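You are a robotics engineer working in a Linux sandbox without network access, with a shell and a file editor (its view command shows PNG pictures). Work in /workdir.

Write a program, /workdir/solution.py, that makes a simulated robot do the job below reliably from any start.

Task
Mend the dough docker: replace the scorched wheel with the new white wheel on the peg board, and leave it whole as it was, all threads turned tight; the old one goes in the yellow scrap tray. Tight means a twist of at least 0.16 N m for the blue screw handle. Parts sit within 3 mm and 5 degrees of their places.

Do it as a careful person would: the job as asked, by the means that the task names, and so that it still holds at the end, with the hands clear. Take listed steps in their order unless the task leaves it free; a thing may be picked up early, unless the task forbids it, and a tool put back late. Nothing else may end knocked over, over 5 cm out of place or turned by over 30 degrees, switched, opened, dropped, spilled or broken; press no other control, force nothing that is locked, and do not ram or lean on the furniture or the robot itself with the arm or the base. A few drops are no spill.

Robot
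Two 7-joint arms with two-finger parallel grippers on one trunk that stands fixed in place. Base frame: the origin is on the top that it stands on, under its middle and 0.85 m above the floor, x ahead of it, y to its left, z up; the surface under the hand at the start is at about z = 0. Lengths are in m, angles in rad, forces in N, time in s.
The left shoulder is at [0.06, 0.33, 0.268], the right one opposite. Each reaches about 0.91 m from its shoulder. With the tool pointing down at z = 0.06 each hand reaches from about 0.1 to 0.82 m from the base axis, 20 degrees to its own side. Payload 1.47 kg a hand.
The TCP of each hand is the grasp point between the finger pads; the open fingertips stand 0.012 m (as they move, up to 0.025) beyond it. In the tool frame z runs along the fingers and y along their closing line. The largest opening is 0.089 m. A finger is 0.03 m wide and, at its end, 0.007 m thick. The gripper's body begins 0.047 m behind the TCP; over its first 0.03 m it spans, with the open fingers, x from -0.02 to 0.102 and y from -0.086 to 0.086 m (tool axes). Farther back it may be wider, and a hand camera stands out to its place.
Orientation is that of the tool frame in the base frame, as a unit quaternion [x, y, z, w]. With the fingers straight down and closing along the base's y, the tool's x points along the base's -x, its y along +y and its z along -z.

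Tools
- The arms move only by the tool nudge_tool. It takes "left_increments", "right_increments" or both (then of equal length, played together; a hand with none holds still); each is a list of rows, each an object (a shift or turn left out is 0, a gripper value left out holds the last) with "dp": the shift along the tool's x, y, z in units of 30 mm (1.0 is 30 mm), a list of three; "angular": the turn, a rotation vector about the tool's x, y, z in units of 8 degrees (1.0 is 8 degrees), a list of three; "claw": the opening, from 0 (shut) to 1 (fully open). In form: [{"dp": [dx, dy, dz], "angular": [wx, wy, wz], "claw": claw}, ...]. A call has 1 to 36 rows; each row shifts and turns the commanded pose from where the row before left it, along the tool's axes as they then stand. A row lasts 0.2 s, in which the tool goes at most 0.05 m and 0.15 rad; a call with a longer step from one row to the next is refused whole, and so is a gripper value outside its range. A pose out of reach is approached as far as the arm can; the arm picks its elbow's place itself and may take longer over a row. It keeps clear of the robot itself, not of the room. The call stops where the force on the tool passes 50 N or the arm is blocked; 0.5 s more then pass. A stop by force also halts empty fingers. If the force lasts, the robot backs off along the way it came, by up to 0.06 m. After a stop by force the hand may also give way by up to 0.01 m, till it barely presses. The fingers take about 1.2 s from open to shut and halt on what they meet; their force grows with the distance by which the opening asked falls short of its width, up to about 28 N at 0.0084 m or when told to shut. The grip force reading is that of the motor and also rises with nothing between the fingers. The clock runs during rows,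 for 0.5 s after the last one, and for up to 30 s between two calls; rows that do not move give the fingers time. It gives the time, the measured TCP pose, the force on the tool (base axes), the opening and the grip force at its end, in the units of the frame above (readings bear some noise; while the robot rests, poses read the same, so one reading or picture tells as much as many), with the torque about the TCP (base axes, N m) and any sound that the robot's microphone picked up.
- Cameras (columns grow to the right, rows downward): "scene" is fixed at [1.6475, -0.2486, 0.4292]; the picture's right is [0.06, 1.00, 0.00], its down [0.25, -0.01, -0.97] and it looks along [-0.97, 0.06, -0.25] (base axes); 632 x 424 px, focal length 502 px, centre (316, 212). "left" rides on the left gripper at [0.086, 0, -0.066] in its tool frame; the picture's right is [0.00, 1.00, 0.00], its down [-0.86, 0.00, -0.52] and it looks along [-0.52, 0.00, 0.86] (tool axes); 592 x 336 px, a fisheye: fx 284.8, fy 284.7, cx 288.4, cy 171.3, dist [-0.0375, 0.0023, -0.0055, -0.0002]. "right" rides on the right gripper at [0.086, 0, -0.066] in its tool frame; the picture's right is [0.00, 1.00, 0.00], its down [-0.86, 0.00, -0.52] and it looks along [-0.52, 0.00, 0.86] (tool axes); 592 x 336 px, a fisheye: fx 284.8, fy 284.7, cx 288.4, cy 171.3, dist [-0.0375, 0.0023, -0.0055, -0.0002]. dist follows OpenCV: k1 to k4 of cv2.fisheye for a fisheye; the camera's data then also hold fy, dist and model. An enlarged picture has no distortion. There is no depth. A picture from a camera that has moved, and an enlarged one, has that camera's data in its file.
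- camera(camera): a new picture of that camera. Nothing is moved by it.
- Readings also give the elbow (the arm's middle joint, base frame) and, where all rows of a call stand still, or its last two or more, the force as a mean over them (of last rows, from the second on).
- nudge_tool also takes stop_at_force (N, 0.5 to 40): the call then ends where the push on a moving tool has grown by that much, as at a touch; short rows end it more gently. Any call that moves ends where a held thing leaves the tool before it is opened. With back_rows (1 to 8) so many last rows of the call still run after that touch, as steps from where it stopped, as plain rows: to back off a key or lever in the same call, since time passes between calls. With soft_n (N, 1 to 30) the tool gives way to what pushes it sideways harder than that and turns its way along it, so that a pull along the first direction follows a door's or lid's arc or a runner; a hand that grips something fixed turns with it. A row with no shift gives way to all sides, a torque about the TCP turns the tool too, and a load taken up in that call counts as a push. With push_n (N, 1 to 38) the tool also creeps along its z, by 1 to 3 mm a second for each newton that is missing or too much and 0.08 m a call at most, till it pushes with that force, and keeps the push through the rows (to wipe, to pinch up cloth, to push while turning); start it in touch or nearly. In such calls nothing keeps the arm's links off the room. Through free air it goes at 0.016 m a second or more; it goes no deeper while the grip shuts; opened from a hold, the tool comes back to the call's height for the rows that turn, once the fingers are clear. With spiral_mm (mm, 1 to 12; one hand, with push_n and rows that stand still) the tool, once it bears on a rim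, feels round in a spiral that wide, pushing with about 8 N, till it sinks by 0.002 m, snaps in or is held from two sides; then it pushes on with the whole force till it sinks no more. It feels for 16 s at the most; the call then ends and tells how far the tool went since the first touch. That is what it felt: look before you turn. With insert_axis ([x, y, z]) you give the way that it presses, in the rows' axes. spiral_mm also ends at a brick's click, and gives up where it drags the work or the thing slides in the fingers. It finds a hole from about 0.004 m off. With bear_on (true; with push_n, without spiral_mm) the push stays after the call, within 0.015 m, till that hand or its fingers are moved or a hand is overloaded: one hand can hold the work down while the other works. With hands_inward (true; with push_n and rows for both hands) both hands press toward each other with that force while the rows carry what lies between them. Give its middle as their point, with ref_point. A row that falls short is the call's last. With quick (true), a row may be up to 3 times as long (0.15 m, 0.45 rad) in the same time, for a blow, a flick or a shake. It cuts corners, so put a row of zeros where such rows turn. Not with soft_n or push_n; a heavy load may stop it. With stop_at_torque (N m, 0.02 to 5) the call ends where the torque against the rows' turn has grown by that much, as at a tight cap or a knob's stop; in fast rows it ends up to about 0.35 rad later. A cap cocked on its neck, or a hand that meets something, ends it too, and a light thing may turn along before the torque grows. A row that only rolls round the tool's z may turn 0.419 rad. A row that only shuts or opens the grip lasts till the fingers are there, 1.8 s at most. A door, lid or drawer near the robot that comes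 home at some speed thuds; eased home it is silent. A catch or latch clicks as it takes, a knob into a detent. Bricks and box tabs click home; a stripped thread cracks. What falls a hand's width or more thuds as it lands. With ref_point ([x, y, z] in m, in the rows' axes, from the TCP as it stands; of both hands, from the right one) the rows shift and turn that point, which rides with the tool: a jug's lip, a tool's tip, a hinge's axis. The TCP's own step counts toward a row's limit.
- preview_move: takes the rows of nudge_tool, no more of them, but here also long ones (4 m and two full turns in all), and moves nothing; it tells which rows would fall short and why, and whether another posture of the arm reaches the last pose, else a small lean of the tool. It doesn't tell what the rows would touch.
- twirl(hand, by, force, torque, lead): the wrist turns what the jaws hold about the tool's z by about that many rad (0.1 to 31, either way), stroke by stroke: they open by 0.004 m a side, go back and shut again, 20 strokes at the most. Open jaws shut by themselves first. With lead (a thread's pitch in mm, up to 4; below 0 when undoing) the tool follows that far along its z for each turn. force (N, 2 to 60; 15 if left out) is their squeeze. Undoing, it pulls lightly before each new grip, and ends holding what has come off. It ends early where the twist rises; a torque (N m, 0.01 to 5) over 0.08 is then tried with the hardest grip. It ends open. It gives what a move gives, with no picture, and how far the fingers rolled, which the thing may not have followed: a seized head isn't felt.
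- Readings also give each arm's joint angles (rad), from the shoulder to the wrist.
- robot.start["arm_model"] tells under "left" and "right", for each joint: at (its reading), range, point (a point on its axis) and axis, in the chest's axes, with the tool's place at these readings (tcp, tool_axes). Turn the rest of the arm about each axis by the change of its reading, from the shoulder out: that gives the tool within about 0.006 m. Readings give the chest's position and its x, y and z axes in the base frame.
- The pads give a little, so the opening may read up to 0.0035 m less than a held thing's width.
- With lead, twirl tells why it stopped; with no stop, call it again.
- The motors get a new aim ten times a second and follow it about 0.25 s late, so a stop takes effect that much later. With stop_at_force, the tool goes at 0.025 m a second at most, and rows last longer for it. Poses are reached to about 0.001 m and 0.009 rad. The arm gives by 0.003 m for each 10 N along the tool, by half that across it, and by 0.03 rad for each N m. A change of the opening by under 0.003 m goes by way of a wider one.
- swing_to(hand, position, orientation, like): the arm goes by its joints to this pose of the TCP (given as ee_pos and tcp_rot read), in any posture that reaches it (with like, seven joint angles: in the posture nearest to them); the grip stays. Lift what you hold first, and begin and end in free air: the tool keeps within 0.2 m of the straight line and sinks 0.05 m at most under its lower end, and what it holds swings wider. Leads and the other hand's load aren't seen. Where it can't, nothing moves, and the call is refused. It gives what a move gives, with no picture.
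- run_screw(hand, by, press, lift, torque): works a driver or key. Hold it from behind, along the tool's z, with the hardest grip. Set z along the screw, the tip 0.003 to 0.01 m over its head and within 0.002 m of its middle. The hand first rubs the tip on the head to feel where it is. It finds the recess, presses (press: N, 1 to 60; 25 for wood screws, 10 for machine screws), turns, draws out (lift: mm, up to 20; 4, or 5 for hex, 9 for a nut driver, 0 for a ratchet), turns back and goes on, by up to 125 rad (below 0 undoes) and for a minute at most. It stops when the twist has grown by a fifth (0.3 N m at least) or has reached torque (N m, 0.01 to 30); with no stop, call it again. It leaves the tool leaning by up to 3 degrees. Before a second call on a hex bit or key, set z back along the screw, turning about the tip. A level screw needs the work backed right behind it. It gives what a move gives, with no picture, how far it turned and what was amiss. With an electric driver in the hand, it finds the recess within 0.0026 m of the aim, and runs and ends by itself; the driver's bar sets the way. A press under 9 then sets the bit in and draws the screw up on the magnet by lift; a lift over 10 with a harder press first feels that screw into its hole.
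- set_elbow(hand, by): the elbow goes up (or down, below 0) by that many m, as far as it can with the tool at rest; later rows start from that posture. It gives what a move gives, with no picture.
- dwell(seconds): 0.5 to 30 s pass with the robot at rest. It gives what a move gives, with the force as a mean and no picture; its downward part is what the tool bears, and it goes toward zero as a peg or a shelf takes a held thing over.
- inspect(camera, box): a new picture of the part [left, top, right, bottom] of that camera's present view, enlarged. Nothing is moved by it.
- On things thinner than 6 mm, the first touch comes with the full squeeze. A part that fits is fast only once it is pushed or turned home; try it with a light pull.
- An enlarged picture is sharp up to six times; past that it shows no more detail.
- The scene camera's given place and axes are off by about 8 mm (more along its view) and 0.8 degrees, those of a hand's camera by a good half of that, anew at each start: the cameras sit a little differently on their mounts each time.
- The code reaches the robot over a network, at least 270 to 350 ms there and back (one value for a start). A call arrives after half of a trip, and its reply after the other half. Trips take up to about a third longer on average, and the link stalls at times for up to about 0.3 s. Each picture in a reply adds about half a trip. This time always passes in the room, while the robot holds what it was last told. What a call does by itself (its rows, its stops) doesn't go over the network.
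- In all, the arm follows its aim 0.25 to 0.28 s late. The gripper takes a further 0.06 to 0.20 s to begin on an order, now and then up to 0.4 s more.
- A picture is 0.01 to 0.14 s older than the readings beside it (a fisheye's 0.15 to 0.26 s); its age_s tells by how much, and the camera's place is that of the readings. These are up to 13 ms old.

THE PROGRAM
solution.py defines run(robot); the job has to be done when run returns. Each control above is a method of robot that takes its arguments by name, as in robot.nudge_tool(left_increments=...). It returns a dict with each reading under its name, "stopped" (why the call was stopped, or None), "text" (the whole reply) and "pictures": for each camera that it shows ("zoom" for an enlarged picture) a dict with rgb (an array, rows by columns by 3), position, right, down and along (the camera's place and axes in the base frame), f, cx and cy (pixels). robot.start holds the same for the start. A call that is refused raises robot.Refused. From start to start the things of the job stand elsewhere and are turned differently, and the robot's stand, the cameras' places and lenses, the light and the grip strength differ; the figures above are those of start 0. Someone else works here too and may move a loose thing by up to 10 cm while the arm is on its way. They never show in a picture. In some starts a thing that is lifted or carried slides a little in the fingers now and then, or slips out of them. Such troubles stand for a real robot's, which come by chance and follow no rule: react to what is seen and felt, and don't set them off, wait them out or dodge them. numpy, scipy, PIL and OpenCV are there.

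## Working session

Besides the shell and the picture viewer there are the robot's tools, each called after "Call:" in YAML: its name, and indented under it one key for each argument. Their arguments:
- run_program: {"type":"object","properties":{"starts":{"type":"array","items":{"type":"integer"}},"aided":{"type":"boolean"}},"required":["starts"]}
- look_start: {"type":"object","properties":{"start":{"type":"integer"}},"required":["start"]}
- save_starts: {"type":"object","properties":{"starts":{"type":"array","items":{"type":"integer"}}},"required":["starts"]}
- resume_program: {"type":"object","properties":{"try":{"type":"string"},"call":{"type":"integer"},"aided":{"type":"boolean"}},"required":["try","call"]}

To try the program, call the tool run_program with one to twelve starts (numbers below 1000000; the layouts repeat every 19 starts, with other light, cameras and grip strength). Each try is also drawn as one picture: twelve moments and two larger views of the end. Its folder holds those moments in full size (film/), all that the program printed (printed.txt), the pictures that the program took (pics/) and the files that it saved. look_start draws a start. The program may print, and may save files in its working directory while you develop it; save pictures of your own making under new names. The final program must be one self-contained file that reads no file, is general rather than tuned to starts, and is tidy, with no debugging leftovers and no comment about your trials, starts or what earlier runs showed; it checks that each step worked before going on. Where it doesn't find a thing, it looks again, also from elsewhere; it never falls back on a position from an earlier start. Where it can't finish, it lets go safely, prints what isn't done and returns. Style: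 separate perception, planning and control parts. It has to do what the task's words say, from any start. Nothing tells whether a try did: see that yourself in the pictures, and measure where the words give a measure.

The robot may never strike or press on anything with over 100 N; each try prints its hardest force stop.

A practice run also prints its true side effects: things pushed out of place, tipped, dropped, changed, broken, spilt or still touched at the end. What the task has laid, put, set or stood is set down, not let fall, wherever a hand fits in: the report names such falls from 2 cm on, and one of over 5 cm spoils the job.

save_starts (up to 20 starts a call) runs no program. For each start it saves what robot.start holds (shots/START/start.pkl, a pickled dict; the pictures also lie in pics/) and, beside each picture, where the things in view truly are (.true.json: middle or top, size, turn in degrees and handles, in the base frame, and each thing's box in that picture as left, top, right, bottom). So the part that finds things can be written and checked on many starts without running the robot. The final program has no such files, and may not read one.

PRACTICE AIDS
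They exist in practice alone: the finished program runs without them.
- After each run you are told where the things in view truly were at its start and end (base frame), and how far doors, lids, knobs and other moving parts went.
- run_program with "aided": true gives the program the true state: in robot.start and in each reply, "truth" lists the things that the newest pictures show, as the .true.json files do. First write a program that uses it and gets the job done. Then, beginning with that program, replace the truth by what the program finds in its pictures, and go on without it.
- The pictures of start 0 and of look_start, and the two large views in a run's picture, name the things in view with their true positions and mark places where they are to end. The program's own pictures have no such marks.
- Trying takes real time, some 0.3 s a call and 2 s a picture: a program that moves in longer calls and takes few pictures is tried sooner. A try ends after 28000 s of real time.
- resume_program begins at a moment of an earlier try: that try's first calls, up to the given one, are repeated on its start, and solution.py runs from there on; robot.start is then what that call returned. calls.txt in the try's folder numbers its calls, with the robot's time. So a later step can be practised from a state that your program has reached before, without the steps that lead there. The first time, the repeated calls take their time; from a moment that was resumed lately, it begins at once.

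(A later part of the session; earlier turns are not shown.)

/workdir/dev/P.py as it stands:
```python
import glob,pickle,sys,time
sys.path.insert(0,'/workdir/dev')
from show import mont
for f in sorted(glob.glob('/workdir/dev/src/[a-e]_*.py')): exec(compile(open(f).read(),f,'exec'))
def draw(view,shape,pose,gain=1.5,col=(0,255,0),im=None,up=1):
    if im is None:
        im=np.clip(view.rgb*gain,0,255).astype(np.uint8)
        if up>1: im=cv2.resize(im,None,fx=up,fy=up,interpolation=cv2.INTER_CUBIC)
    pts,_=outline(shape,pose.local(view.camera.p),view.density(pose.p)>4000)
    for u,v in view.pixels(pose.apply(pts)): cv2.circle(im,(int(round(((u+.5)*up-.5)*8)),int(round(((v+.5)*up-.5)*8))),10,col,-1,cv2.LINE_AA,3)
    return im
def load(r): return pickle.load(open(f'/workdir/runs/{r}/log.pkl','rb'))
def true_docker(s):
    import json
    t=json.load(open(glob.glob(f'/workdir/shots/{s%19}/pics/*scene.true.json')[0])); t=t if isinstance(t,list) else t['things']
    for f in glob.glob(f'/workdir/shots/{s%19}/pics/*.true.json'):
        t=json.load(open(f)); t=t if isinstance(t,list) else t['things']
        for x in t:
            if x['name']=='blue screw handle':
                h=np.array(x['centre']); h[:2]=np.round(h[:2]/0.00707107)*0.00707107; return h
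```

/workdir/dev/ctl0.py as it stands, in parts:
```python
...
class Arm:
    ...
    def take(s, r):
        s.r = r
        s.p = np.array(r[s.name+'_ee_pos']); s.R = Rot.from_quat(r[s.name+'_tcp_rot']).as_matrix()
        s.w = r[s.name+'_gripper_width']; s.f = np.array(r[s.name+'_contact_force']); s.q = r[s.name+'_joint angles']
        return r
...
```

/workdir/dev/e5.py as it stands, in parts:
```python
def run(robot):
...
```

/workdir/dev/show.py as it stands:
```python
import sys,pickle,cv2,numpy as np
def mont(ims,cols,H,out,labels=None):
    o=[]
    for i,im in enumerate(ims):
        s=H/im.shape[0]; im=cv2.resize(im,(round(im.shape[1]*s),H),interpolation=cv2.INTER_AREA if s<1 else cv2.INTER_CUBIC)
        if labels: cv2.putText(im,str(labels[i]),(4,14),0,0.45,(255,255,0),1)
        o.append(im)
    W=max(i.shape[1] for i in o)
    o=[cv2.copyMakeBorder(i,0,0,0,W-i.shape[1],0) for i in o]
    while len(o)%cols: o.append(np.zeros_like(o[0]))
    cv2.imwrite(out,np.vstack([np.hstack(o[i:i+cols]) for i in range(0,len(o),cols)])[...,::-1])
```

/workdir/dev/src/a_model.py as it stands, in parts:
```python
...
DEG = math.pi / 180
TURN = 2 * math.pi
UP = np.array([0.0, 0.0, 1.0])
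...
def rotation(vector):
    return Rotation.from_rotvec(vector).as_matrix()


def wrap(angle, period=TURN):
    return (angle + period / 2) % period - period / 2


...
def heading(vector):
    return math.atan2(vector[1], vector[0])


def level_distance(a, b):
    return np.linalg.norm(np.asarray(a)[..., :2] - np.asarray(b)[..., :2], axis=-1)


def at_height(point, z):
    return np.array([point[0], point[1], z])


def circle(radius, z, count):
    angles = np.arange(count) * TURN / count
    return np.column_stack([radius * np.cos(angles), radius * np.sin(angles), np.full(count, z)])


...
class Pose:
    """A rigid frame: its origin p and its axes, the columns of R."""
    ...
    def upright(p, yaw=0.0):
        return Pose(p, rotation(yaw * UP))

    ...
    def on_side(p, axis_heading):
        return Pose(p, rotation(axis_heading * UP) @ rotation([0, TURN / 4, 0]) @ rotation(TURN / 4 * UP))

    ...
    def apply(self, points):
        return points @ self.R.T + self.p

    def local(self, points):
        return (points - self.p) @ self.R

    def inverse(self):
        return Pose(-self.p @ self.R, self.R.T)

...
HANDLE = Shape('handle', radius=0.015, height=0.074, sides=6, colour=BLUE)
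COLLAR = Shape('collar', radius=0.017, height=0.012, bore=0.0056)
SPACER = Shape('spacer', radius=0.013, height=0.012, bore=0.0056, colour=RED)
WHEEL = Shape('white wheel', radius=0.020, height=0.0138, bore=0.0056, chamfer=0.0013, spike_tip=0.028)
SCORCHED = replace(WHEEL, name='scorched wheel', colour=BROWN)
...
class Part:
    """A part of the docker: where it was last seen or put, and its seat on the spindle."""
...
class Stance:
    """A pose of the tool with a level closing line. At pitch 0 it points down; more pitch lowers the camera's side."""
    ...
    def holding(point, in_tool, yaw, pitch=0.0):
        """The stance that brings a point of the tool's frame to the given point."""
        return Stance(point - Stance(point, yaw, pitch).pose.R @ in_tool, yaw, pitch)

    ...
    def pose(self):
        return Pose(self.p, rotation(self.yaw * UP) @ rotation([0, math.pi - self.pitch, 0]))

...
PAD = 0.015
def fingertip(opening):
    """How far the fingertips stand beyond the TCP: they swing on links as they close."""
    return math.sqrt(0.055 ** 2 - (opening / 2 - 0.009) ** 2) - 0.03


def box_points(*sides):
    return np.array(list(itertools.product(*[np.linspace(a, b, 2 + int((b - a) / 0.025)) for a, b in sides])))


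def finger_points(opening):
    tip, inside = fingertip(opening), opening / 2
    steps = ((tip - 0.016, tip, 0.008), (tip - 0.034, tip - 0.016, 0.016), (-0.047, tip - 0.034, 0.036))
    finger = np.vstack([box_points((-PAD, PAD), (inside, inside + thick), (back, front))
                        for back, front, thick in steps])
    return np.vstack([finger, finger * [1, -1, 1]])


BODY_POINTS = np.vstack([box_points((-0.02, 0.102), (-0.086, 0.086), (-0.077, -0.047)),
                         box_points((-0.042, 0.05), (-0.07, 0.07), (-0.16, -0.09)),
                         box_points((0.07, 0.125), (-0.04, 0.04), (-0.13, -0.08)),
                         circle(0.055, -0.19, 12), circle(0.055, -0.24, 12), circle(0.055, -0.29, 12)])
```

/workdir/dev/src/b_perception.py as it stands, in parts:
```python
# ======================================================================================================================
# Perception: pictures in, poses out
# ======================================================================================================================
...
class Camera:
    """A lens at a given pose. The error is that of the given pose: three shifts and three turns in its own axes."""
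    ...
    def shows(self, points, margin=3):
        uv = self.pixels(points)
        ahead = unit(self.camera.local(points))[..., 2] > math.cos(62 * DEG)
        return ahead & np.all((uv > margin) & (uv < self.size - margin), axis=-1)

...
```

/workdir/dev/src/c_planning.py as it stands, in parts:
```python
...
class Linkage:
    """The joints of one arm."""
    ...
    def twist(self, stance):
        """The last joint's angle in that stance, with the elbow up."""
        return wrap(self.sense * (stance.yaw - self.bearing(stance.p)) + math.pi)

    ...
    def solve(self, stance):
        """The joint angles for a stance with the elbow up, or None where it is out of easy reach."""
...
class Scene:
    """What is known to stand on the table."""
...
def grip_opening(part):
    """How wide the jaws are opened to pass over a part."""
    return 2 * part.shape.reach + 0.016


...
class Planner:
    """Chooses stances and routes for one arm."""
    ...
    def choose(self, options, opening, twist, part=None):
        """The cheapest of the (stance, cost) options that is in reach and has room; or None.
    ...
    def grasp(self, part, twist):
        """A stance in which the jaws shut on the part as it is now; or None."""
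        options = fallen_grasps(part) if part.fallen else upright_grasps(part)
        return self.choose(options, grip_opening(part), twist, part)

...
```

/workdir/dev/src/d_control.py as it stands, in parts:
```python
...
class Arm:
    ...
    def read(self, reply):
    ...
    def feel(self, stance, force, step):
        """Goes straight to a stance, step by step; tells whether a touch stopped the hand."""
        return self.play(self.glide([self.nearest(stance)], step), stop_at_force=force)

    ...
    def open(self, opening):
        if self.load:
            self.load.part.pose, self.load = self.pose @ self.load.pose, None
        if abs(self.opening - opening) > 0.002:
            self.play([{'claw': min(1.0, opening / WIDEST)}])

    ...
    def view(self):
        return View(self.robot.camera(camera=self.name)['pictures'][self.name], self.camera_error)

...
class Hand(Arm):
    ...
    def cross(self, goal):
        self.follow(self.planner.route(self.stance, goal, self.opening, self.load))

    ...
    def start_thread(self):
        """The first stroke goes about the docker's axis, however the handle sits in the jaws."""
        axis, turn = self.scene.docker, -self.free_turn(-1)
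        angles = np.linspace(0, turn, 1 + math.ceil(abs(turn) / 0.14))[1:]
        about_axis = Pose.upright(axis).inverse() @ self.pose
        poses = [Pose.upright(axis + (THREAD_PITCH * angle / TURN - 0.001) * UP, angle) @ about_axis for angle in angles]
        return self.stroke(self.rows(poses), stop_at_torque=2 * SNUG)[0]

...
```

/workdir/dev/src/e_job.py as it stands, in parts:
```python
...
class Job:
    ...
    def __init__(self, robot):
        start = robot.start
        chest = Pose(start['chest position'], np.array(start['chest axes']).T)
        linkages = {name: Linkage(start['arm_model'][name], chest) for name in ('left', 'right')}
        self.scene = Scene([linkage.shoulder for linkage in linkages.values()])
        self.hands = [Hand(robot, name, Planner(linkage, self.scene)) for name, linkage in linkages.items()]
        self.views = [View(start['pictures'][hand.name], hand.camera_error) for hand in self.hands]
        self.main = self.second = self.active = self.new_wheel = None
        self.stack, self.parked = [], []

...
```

```bash
cd /workdir/dev; cat > mock.py <<'E'
import P, json, random, traceback
from P import *
class Refused(Exception): pass
class T:
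    def __init__(s,shape,pose): s.shape,s.pose=shape,pose
class Mock:
    Refused=Refused
    def __init__(s,n,slip=0,seed=0,verbose=False):
        s.start=pickle.load(open(f'/workdir/shots/{n}/start.pkl','rb')); s.v=verbose; s.rng=np.random.default_rng(seed); s.slip=slip
        s.d=true_docker(n); st=s.start
        chest=Pose(st['chest position'],np.array(st['chest axes']).T)
        s.L={a:Linkage(st['arm_model'][a],chest) for a in('left','right')}
        s.pose={a:Pose(st[a+'_ee_pos'],Rotation.from_quat(st[a+'_tcp_rot']).as_matrix()) for a in s.L}
        s.q={a:np.array(st[a+'_joint angles']) for a in s.L}; s.w={a:0.089 for a in s.L}; s.held={a:None for a in s.L}
        tr=[x for f in glob.glob(f'/workdir/shots/{n}/pics/*.true.json') for x in json.load(open(f))['things']]
        nw=[x for x in tr if x['name']=='white wheel' and x['centre'][2]<0.05][0]
        s.things=[T(sh,Pose.upright(at_height(s.d,z),135*DEG)) for sh,z in ((HANDLE,HANDLE_HEIGHT),)+STACK[:3]+((SCORCHED,0.1823),)]
        s.things+=[T(WHEEL,Pose.upright(nw['centre'],nw['yaw']*DEG)),T(TRAY,Pose.upright(at_height(s.d+[0.134,-0.149,0],0.0125),135*DEG))]
        s.board=np.array(nw['centre']); s.turns=6.0; s.clock=0; s.calls=0; s.pics=0; s.tq=0; s.short=0; s.swings=0; s.drops=[]
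    def reply(s,stopped=None,**k):
        r=dict(stopped=stopped,**k); s.calls+=1
        for a in s.L:
            r.update({a+'_ee_pos':s.pose[a].p,a+'_tcp_rot':Rotation.from_matrix(s.pose[a].R).as_quat(),a+'_joint angles':s.q[a].copy(),a+'_gripper_width':s.w[a],a+'_contact_force':[0,0,0],a+'_torque':[0,0,s.tq]})
        return r
    def floor(s,t):
        p=t.pose.p
        if level_distance(p,s.d)<0.004:
            if t.shape is HANDLE: return 0.237 if s.turns<=0 else 0
            return max([0.1754]+[o.pose.p[2]+o.shape.height/2 for o in s.things if o is not t and level_distance(o.pose.p,s.d)<0.004 and o.pose.p[2]<p[2]])
        return 0.004 if level_distance(p,s.things[-1].pose.p)<0.04 else 0
    def nudge_tool(s,left_increments=None,right_increments=None,**k):
        a='left' if left_increments else 'right'; rows=left_increments or right_increments; assert 1<=len(rows)<=36; s.clock+=0.85
        for row in rows:
            dp=np.array(row.get('dp',[0,0,0]))*0.03; w=np.array(row.get('angular',[0,0,0]))*8*DEG
            assert np.linalg.norm(dp)<=0.05 and (np.linalg.norm(w)<=0.15 or (np.linalg.norm(w[:2])<1e-9 and abs(w[2])<=0.419)),(dp,w)
        for row in rows:
            dp=np.array(row.get('dp',[0,0,0]))*0.03; w=np.array(row.get('angular',[0,0,0]))*8*DEG; s.clock+=0.2
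            old=s.pose[a]; new=old@Pose(dp,rotation(w)); st=Stance.of(new); L=s.L[a]
            if np.any(dp) or np.any(w):
                q7=s.q[a][6]+wrap(L.twist(st)-s.q[a][6]); q=L.solve(Stance(st.p,st.yaw,st.pitch))
                if q is None:
                    lim=L.limits.copy(); L.limits=lim*[[1],[1],[1],[1],[1],[1],[9]]; q=L.solve(st); L.limits=lim
                    if q is None: print('   (hard reach',a,np.round(st.p,3),round(st.yaw/DEG),round(st.pitch/DEG),')') if s.v else 0; s.short+=0.01; q=s.q[a].copy(); q[6]=q7
                q[6]=q7+wrap(q[6]-q7)
                if abs(q[6])>3.05: s.short+=1; return s.reply(**{a+' hand out of reach':1})
                h=s.held[a]
                if h:
                    t,rel=h; np_=new@rel; threaded=t.shape is HANDLE and level_distance(t.pose.p,s.d)<0.004 and t.pose.p[2]<0.2755
                    if threaded:
                        dy=wrap(np_.yaw-t.pose.yaw); 
                        if s.turns>0 and abs(dy)<1e-3 and np_.p[2]>t.pose.p[2]+5e-4: assert 'stop_at_force' in k; return s.reply('force')
                        s.turns=max(0,s.turns-dy/TURN); s.tq=0.26*(s.turns>5.99)
                    low=np_.apply(t.shape.corners)[:,2].min()
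                    if np_.p[2]<t.pose.p[2]-1e-4 and low<s.floor(t)-0.0005 and not (threaded and abs(dy)>1e-3):
                        assert 'stop_at_force' in k,('crash',t.shape.name,np_.p,low); return s.reply('force')
                    t.pose=np_
                s.pose[a]=new; s.q[a]=q
                low=new.apply(np.vstack([finger_points(s.w[a]),BODY_POINTS]))[:,2].min()
                if low<-0.002:
                    assert 'stop_at_force' in k,('table',low); return s.reply('force')
                if h and s.tq and 'stop_at_torque' in k and dy<0: return s.reply('torque')
                if h and np.linalg.norm(dp)>0.015 and s.rng.random()<s.slip:
                    s.held[a]=None; s.w[a]=0
                    while True:
                        p=t.pose.p+s.rng.normal(0,0.04,3)
                        if (p-s.d)[:2]@[.707,.707]<0.06 and level_distance(p,s.d)>0.075 and all(level_distance(p,o.pose.p)>o.shape.reach+t.shape.reach+0.01 for o in s.things if o is not t): break
                    t.pose=Pose.on_side(at_height(p,t.shape.width/2),s.rng.uniform(0,TURN)) if (t.shape is HANDLE or s.rng.random()<0.6) and not t.shape.spike_tip else Pose.upright(at_height(p,t.shape.height/2),s.rng.uniform(0,TURN))
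                    s.drops.append((t.shape.name,np.round(p[:2]-s.d[:2],2).tolist(),round(heading(t.pose.R[:,2])/DEG) if t.pose.tilt>1 else None)); return s.reply('the held thing left the tool')
            if 'claw' in row:
                s.clock+=0.8
                if row['claw']==0:
                    t=min(s.things[:-1],key=lambda t:np.linalg.norm(t.pose.p-new.apply(np.array([0,0,0.02]))))
                    if np.linalg.norm(t.pose.p-new.p)<0.04: s.held[a]=(t,new.inverse()@t.pose); s.w[a]=t.shape.width
                    else: s.w[a]=0
                else:
                    if s.held[a]:
                        t=s.held[a][0]
                        if level_distance(t.pose.p,s.d)>0.004:
                            assert t.pose.tilt<(8 if t.shape is HANDLE else 46)*DEG and (t.shape is not HANDLE or t.pose.R[2,2]>0)
                            t.pose=Pose.upright(at_height(t.pose.p,s.floor(t)+t.shape.height/2),t.pose.yaw)
                            if s.v: print('   put',t.shape.name,np.round(t.pose.p,3),a,round(Stance.of(new).yaw/DEG),round(Stance.of(new).pitch/DEG))
                    s.held[a]=None; s.w[a]=row['claw']*0.089; s.tq=0
        return s.reply()
    def swing_to(s,hand,position,orientation,like):
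        s.pose[hand]=Pose(position,Rotation.from_quat(orientation).as_matrix()); s.q[hand]=np.array(like); s.clock+=2; s.swings+=1
        if s.held[hand]: s.held[hand][0].pose=s.pose[hand]@s.held[hand][1]
        return s.reply()
    def pic(s,a):
        p=dict(s.start['pictures'][a]); m=Pose(s.start[a+'_ee_pos'],Rotation.from_quat(s.start[a+'_tcp_rot']).as_matrix()).inverse()@Camera(p,np.zeros(6)).given; c=s.pose[a]@m
        p.update(position=c.p,right=c.R[:,0],down=c.R[:,1],along=c.R[:,2]); s.pics+=1; return p
    def camera(s,camera): return dict(pictures={camera:s.pic(camera)})
    def inspect(s,camera,box): assert 0<=box[0]<box[2]<=592 and 0<=box[1]<box[3]<=336,box; return dict(pictures=dict(zoom=s.pic(camera)))
def patch(m):
    def sightings(view,shape,guesses,half,slack,axes=None,count=3):
        o=[]
        for t in m.things:
            if t.shape==shape and view.shows(t.pose.p) and (t.pose.tilt>1)==(guesses[0].tilt>1) and any(level_distance(t.pose.p,g.p)<half*1.2+0.002 and abs(t.pose.p[2]-g.p[2])<0.005 for g in guesses):
                o.append(Sighting(Pose.upright(t.pose.p,t.pose.yaw%(shape.period or 1)) if t.pose.tilt<1 else Pose.on_side(t.pose.p,heading(t.pose.R[:,2])%math.pi),0.8))
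        return o
    P.sightings=sightings
    def in_hand(view,shape,tool,exp):
        rel=[h for h in m.held.values() if h][0][1]; assert view.shows((tool@rel).p); return Sighting(exp,0.8)
    P.see_in_hand=in_hand
    P.calibrated=lambda views,shape,pose,slack:(Sighting(min((t.pose for t in m.things),key=lambda p:np.linalg.norm(p.p-pose.p)),0.8),np.zeros(6))
    P.spikes_present=lambda v,sh,pose:np.array([round((a*DEG-pose.yaw)/(30*DEG))%12 for a in (45,105,135,225,255,315)])
    P.shows_hole=lambda v,sh,pose: sh is not HANDLE or m.things[0].pose.local(v.camera.p)[2]<0
    P.is_bare_below=lambda *a:True
    def bare(view,pts):
        g=pts[...,:2]; br=m.d[:2]+[-0.198,-0.212]; u=np.array([math.cos(147*DEG),math.sin(147*DEG)])
        b=view.shows(pts)&((g-m.d[:2])@[.707,.707]<0.08)&(np.linalg.norm(g-br-np.clip((g-br)@u,-.105,.105)[...,None]*u,axis=-1)>0.03)
        for p,r in [(m.d,0.07),(m.board,0.055),(m.things[-1].pose.p,0.08),([0,0],0.08),([.06,.33],0.09),([.06,-.33],0.09)]: b&=level_distance(pts,p)>r
        return b
    P.looks_bare=bare
def trial(n,slip=0,seed=0,v=False):
    m=Mock(n,slip,seed,v); patch(m); t=time.time()
    import io,contextlib
    buf=io.StringIO()
    with contextlib.redirect_stdout(sys.stdout if v else buf):
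        try: P.run(m)
        except Exception: print(traceback.format_exc(limit=-3))
    out=[l for l in buf.getvalue().split('\n') if l and 'slipped' not in l]
    print(n,seed,f'sim {m.clock:.0f} calls {m.calls} pics {m.pics} swings {m.swings} short {m.short:.2f} cpu {time.time()-t:.0f}',m.drops,out)
if __name__=='__main__':
    a=sys.argv
    if a[1]=='v': trial(int(a[2]),float(a[3]),int(a[4]),True)
    else:
        for n in range(int(a[1]),int(a[2])): trial(n%19,float(a[3]),n)
E
python3 mock.py v 0 0 0
```

```text
   put handle [ 0.34  -0.06   0.037] left -120 0
   put collar [0.25  0.06  0.006] left -135 0
   put white wheel [0.37  0.19  0.007] left -105 0
   put spacer [0.3   0.13  0.006] left -120 0
   put scorched wheel [ 0.671 -0.163  0.011] right -45 0
The docker is mended.
0 0 sim 520 calls 197 pics 50 swings 7 short 0.00 cpu 16 [] []
```

```bash
cd /workdir/dev; (OMP_NUM_THREADS=1 python3 mock.py 1 10 0 > ../tmp/a.txt &  OMP_NUM_THREADS=1 python3 mock.py 10 19 0 > ../tmp/b.txt; wait); cat ../tmp/a.txt ../tmp/b.txt | cut -c1-400
```

```text
1 1 sim 522 calls 198 pics 50 swings 7 short 0.00 cpu 12 [] ['The docker is mended.']
2 2 sim 525 calls 198 pics 50 swings 7 short 0.13 cpu 20 [] ['The docker is mended.']
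3 3 sim 521 calls 197 pics 50 swings 7 short 0.00 cpu 18 [] ['The docker is mended.']
4 4 sim 524 calls 197 pics 50 swings 7 short 0.13 cpu 19 [] ['The docker is mended.']
5 5 sim 522 calls 197 pics 50 swings 7 short 0.00 cpu 24 [] ['The docker is mended.']
6 6 sim 519 calls 197 pics 50 swings 7 short 0.00 cpu 16 [] ['The docker is mended.']
7 7 sim 524 calls 198 pics 51 swings 7 short 0.00 cpu 25 [] ['The docker is mended.']
8 8 sim 524 calls 197 pics 50 swings 7 short 0.13 cpu 20 [] ['The docker is mended.']
9 9 sim 524 calls 198 pics 50 swings 7 short 0.00 cpu 19 [] ['The docker is mended.']
10 10 sim 526 calls 198 pics 50 swings 7 short 0.13 cpu 16 [] ['The docker is mended.']
11 11 sim 520 calls 198 pics 50 swings 7 short 0.00 cpu 17 [] ['The docker is mended.']
12 12 sim 524 calls 197 pics 50 swings 7 short 0.13 cpu 20 [] ['The docker is mended.']
13 13 sim 519 calls 197 pics 50 swings 7 short 0.00 cpu 19 [] ['The docker is mended.']
14 14 sim 525 calls 197 pics 50 swings 7 short 0.13 cpu 28 [] ['The docker is mended.']
15 15 sim 522 calls 197 pics 50 swings 7 short 0.00 cpu 16 [] ['The docker is mended.']
16 16 sim 521 calls 198 pics 50 swings 7 short 0.00 cpu 20 [] ['The docker is mended.']
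17 17 sim 522 calls 197 pics 50 swings 7 short 0.13 cpu 19 [] ['The docker is mended.']
18 18 sim 521 calls 197 pics 50 swings 7 short 0.00 cpu 17 [] ['The docker is mended.']
```

```bash
cd /workdir/dev; export OMP_NUM_THREADS=1; python3 mock.py v 2 0 0 | cut -c1-200; (python3 mock.py 0 10 0.03 > ../tmp/a.txt &  python3 mock.py 10 19 0.03 > ../tmp/b.txt; wait); cat ../tmp/a.txt ../tmp/b.txt | cut -c1-600
```

```text
   put handle [ 0.43  -0.04   0.037] left -120 0
   put collar [0.53  0.18  0.006] left -90 0
   put white wheel [0.46  0.23  0.007] left -90 0
   put spacer [0.31  0.05  0.006] left -120 0
   (hard reach right [0.598 0.04  0.292] -106 2 )
   (hard reach right [0.599 0.042 0.292] -99 3 )
   (hard reach right [0.599 0.044 0.291] -92 5 )
   (hard reach right [0.6   0.045 0.291] -85 6 )
   (hard reach right [0.6   0.047 0.291] -78 7 )
   (hard reach right [0.601 0.049 0.291] -72 8 )
   (hard reach right [0.601 0.05  0.29 ] -65 9 )
   (hard reach right [0.602 0.052 0.29 ] -58 10 )
   (hard reach right [0.603 0.054 0.29 ] -51 12 )
   (hard reach right [ 0.672 -0.015  0.3  ] -37 15 )
   (hard reach right [ 0.685 -0.03   0.3  ] -39 15 )
   (hard reach right [ 0.699 -0.045  0.3  ] -40 15 )
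   (hard reach right [ 0.705 -0.052  0.267] -41 15 )
   put scorched wheel [ 0.742 -0.092  0.011] right -45 15
The docker is mended.
2 0 sim 525 calls 198 pics 50 swings 7 short 0.13 cpu 16 [] []
0 0 sim 138 calls 52 pics 9 swings 3 short 0.00 cpu 2 [('handle', [-0.1, -0.0], -97)] ['Stopped: neither hand can grip the handle. Not done: taking off the parts above the scorched wheel; putting the scorched wheel in the tray; putting the new wheel and the other rings on; screwing the handle tight.']
1 1 sim 324 calls 129 pics 36 swings 9 short 0.00 cpu 40 [('handle', [-0.17, -0.01], -76), ('scorched wheel', [0.07, -0.04], None)] ['Trying again: there is no free way for the hand.', 'Trying again: there is no free way for the hand.', 'Trying again: there is no free way for the hand.', 'Trying again: there is no free way for the hand.', 'Trying again: there is no free way for the hand.', 'Trying again: there is no free way for the hand.', 'Trying again: there is no free way for the hand.', 'Trying again: there is no free way for the hand.', 'Trying again: there is no free way for the hand.',
2 2 sim 294 calls 118 pics 28 swings 9 short 0.18 cpu 39 [('scorched wheel', [0.07, -0.05], None)] ['Trying again: there is no free way for the hand.', 'Trying again: there is no free way for the hand.', 'Trying again: there is no free way for the hand.', 'Trying again: there is no free way for the hand.', 'Trying again: there is no free way for the hand.', 'Trying again: there is no free way for the hand.', 'Trying again: there is no free way for the hand.', 'Trying again: there is no free way for the hand.', 'Trying again: there is no free way for the hand.', 'Stopped: the scorched wheel giv
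3 3 sim 603 calls 225 pics 63 swings 7 short 0.00 cpu 16 [('collar', [-0.05, -0.06], -133), ('spacer', [-0.12, 0.11], 137)] ['The docker is mended.']
4 4 sim 408 calls 154 pics 46 swings 7 short 0.13 cpu 19 [('collar', [-0.03, 0.07], -162)] ['Stopped: neither hand can grip the collar. Not done: putting the new wheel and the other rings on; screwing the handle tight.']
5 5 sim 579 calls 219 pics 75 swings 7 short 0.04 cpu 24 [('white wheel', [-0.14, 0.03], None), ('spacer', [-0.13, 0.19], -18), ('spacer', [-0.12, 0.13], None), ('white wheel', [-0.01, 0.09], None), ('white wheel', [-0.05, 0.07], None), ('collar', [-0.01, -0.09], None), ('handle', [-0.08, 0.04], -112)] ['Stopped: neither hand can grip the handle. Not done: screwing the handle tight.']
6 6 sim 165 calls 64 pics 13 swings 3 short 0.00 cpu 3 [('collar', [-0.11, 0.05], 75)] ['Stopped: neither hand can grip the collar. Not done: taking off the parts above the scorched wheel; putting the scorched wheel in the tray; putting the new wheel and the other rings on; screwing the handle tight.']
7 7 sim 138 calls 52 pics 9 swings 3 short 0.00 cpu 2 [('handle', [-0.06, -0.06], 109)] ['Stopped: neither hand can grip the handle. Not done: taking off the parts above the scorched wheel; putting the scorched wheel in the tray; putting the new wheel and the other rings on; screwing the handle tight.']
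8 8 sim 547 calls 205 pics 73 swings 7 short 0.13 cpu 20 [('white wheel', [-0.1, 0.02], None), ('collar', [-0.1, -0.15], None), ('handle', [-0.09, 0.12], -116), ('handle', [-0.1, 0.15], -66)] ['Trying again: the left hand has no stance for that.', 'Stopped: neither hand can grip the handle. Not done: screwing the handle tight.']
9 9 sim 138 calls 52 pics 9 swings 3 short 0.00 cpu 2 [('handle', [-0.18, -0.11], 2)] ['Stopped: neither hand can grip the handle. Not done: taking off the parts above the scorched wheel; putting the scorched wheel in the tray; putting the new wheel and the other rings on; screwing the handle tight.']
10 10 sim 547 calls 206 pics 54 swings 7 short 0.13 cpu 17 [('white wheel', [-0.24, 0.01], None)] ['The docker is mended.']
11 11 sim 137 calls 52 pics 9 swings 3 short 0.00 cpu 2 [('handle', [-0.08, -0.06], 47)] ['Stopped: neither hand can grip the handle. Not done: taking off the parts above the scorched wheel; putting the scorched wheel in the tray; putting the new wheel and the other rings on; screwing the handle tight.']
12 12 sim 588 calls 220 pics 77 swings 7 short 0.13 cpu 27 [('handle', [-0.14, -0.19], 150), ('white wheel', [-0.18, 0.16], None), ('white wheel', [-0.04, 0.12], None), ('white wheel', [-0.11, 0.02], None), ('collar', [-0.11, 0.08], 15), ('collar', [-0.08, -0.03], None), ('collar', [-0.09, -0.03], -115)] ['Stopped: neither hand can grip the collar. Not done: putting the new wheel and the other rings on; screwing the handle tight.']
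13 13 sim 587 calls 220 pics 63 swings 8 short 0.00 cpu 15 [('handle', [-0.15, -0.06], -67), ('spacer', [-0.21, 0.14], -26)] ['The docker is mended.']
14 14 sim 643 calls 240 pics 68 swings 11 short 0.18 cpu 21 [('white wheel', [-0.17, -0.04], None), ('scorched wheel', [0.01, -0.19], None), ('spacer', [-0.33, 0.19], 106), ('spacer', [-0.35, 0.13], None)] ['The docker is mended.']
15 15 sim 141 calls 53 pics 11 swings 3 short 0.00 cpu 2 [('handle', [-0.18, -0.06], -168)] ['Stopped: neither hand can grip the handle. Not done: taking off the parts above the scorched wheel; putting the scorched wheel in the tray; putting the new wheel and the other rings on; screwing the handle tight.']
16 16 sim 138 calls 52 pics 9 swings 3 short 0.00 cpu 2 [('handle', [-0.09, -0.05], -110)] ['Stopped: neither hand can grip the handle. Not done: taking off the parts above the scorched wheel; putting the scorched wheel in the tray; putting the new wheel and the other rings on; screwing the handle tight.']
17 17 sim 146 calls 54 pics 11 swings 3 short 0.00 cpu 2 [('handle', [-0.15, 0.04], -1)] ['Trying again: the left hand has no stance for that.', 'Stopped: neither hand can grip the handle. Not done: taking off the parts above the scorched wheel; putting the scorched wheel in the tray; putting the new wheel and the other rings on; screwing the handle tight.']
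18 18 sim 141 calls 53 pics 11 swings 3 short 0.00 cpu 2 [('handle', [-0.15, -0.06], -130)] ['Stopped: neither hand can grip the handle. Not done: taking off the parts above the scorched wheel; putting the scorched wheel in the tray; putting the new wheel and the other rings on; screwing the handle tight.']
```

```bash
cd /workdir; ls runs/008_start1/film; python3 - <<'E'
import cv2,glob,numpy as np,sys
sys.path.insert(0,'dev'); from show import mont
F=sorted(glob.glob('runs/008_start1/film/*.png'))+sorted(glob.glob('runs/008_start3/film/*.png'))
im=[cv2.imread(f)[...,::-1] for f in F]; print(im[0].shape,len(im))
h,w=im[0].shape[:2]
mont([np.clip(i[:int(h*.62),int(w*.25):int(w*.7)]*1.4,0,255).astype(np.uint8) for i in im[1:11]],5,330,'tmp/m.png')
E
```

```text
00_0s.png
01_27s.png
02_53s.png
03_82s.png
04_110s.png
05_136s.png
06_171s.png
07_204s.png
08_259s.png
09_324s.png
10_384s.png
11_467s.png
(400, 640, 3) 24
```

View /workdir/tmp/m.png

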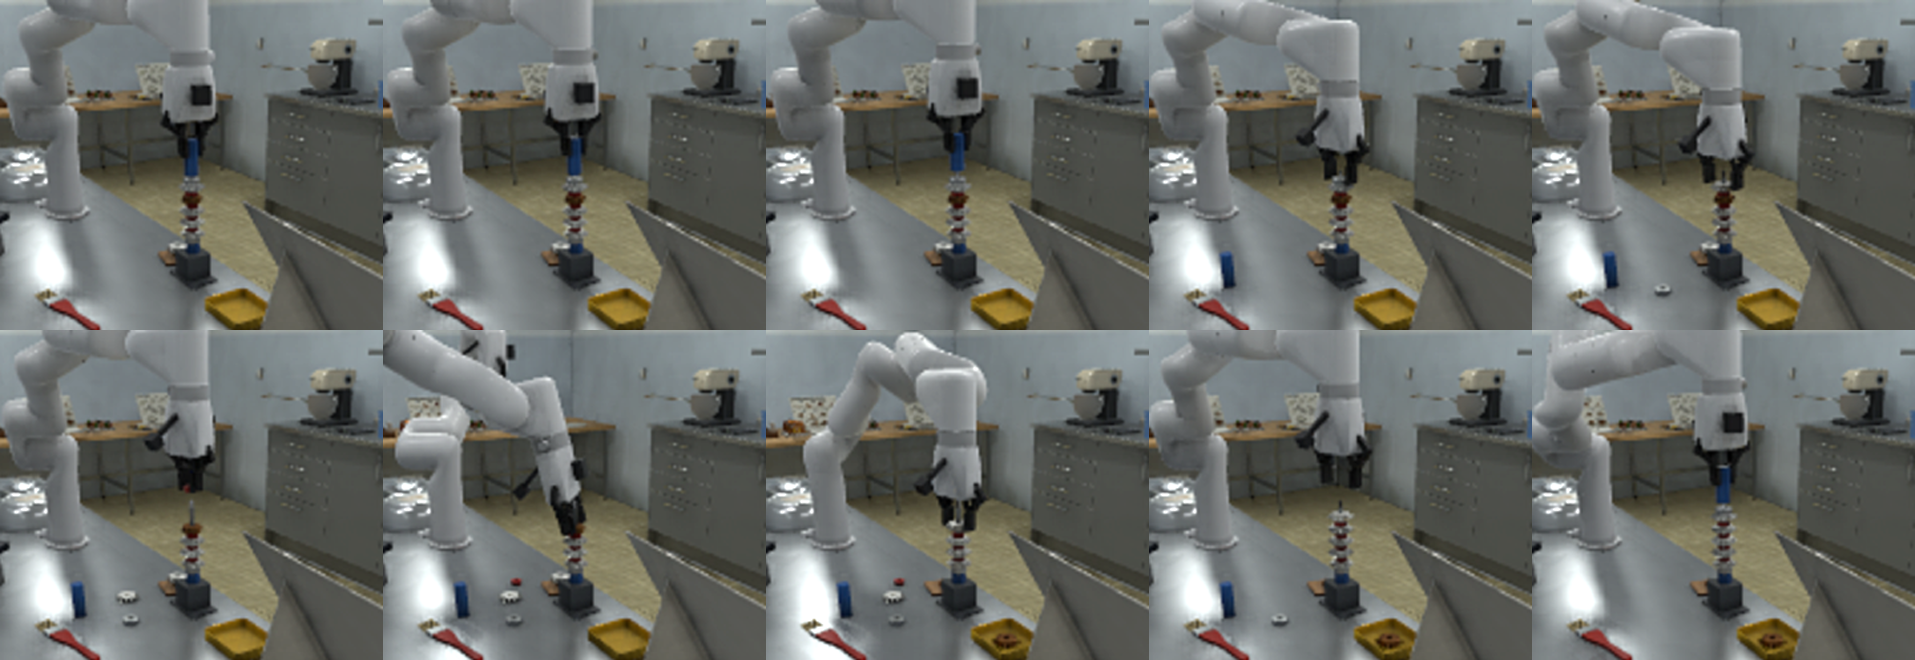

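```bash
cd /workdir/dev; python3 - <<'E'
s=open('src/a_model.py').read()
i=s.index('def finger_points'); 
s=s[:i]+'''def finger_points(opening):
    tip, inside = fingertip(opening), opening / 2
    steps = ((tip - 0.016, tip, 0.008), (tip - 0.034, tip - 0.016, 0.016), (-0.075, tip - 0.04, 0.041))
    finger = np.vstack([box_points((-PAD, PAD), (inside, inside + thick), (back, front))
                        for back, front, thick in steps])
    return np.vstack([finger, finger * [1, -1, 1]])


GRIPPER_POINTS = np.vstack([box_points((-0.038, 0.038), (-0.055, 0.055), (-0.16, -0.075)),
                            box_points((-0.055, -0.038), (-0.02, 0.02), (-0.14, -0.09))])
CAMERA_POINTS = np.vstack([box_points((0.07, 0.102), (-0.025, 0.025), (-0.077, -0.047)),
                           box_points((0.06, 0.112), (-0.025, 0.025), (-0.11, -0.08))])
BODY_POINTS = np.vstack([GRIPPER_POINTS, CAMERA_POINTS] + [circle(0.05, z, 12) for z in (-0.19, -0.24, -0.29)])
'''
open('src/a_model.py','w').write(s)
E
cat > t11.py <<'E'
import P
from P import *
st=pickle.load(open('/workdir/shots/0/start.pkl','rb')); chest=Pose(st['chest position'],np.array(st['chest axes']).T)
L={a:Linkage(st['arm_model'][a],chest) for a in('left','right')}
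sc=Scene([l.shoulder for l in L.values()]); pl={a:Planner(L[a],sc) for a in L}
rng=np.random.default_rng(0)
for sh in (COLLAR,HANDLE):
  for r in (0.07,0.09,0.11,0.14,0.2):
    ok=np.zeros(4); N=40
    for k in range(N):
        d=true_docker(k%19); sc.docker=d; sc.tray=Pose.upright(at_height(d+[0.134,-0.149,0],.0125),135*DEG)
        a=rng.uniform(130,300)*DEG; p=d+r*np.array([math.cos(a),math.sin(a),0])
        part=Part(sh,Pose.on_side(at_height(p,sh.width/2),rng.uniform(0,TURN)),loose=True); sc.parts=[part]
        ok[0]+=pl['left'].grasp(part,0) is not None; g=any(pl[x].grasp(part,0) for x in L); ok[1]+=g
        ax=part.pose.R[:,2]
        def opts(ways): return [(Stance.holding(part.pose.p,[0,0,fingertip(sh.width)-np.clip((part.pose.p[2]-0.002-PAD*abs(math.sin(pt*DEG)))/math.cos(pt*DEG),.001,.009)],heading(w),pt*DEG),0) for w in ways for pt in (0,-15,15,-30,30,-45)]
        g2=g or any(pl[x].choose(opts([ax,-ax]),grip_opening(part),0,part) for x in L); ok[2]+=g2
        side=np.cross(ax,UP); ok[3]+=g2 or any(pl[x].choose(opts([side,-side]),sh.height+0.015,0,part) for x in L)
    print(sh.name,r,ok/N)
E
python3 t11.py
```

```text
collar 0.07 [0.775 0.925 0.95  1.   ]
collar 0.09 [0.975 1.    1.    1.   ]
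collar 0.11 [1. 1. 1. 1.]
collar 0.14 [0.975 1.    1.    1.   ]
collar 0.2 [0.95 1.   1.   1.  ]
handle 0.07 [0.55 0.65 1.   1.  ]
handle 0.09 [0.625 0.675 1.    1.   ]
handle 0.11 [0.65 0.75 1.   1.  ]
handle 0.14 [0.55  0.725 1.    1.   ]
handle 0.2 [0.65 0.75 1.   1.  ]
```

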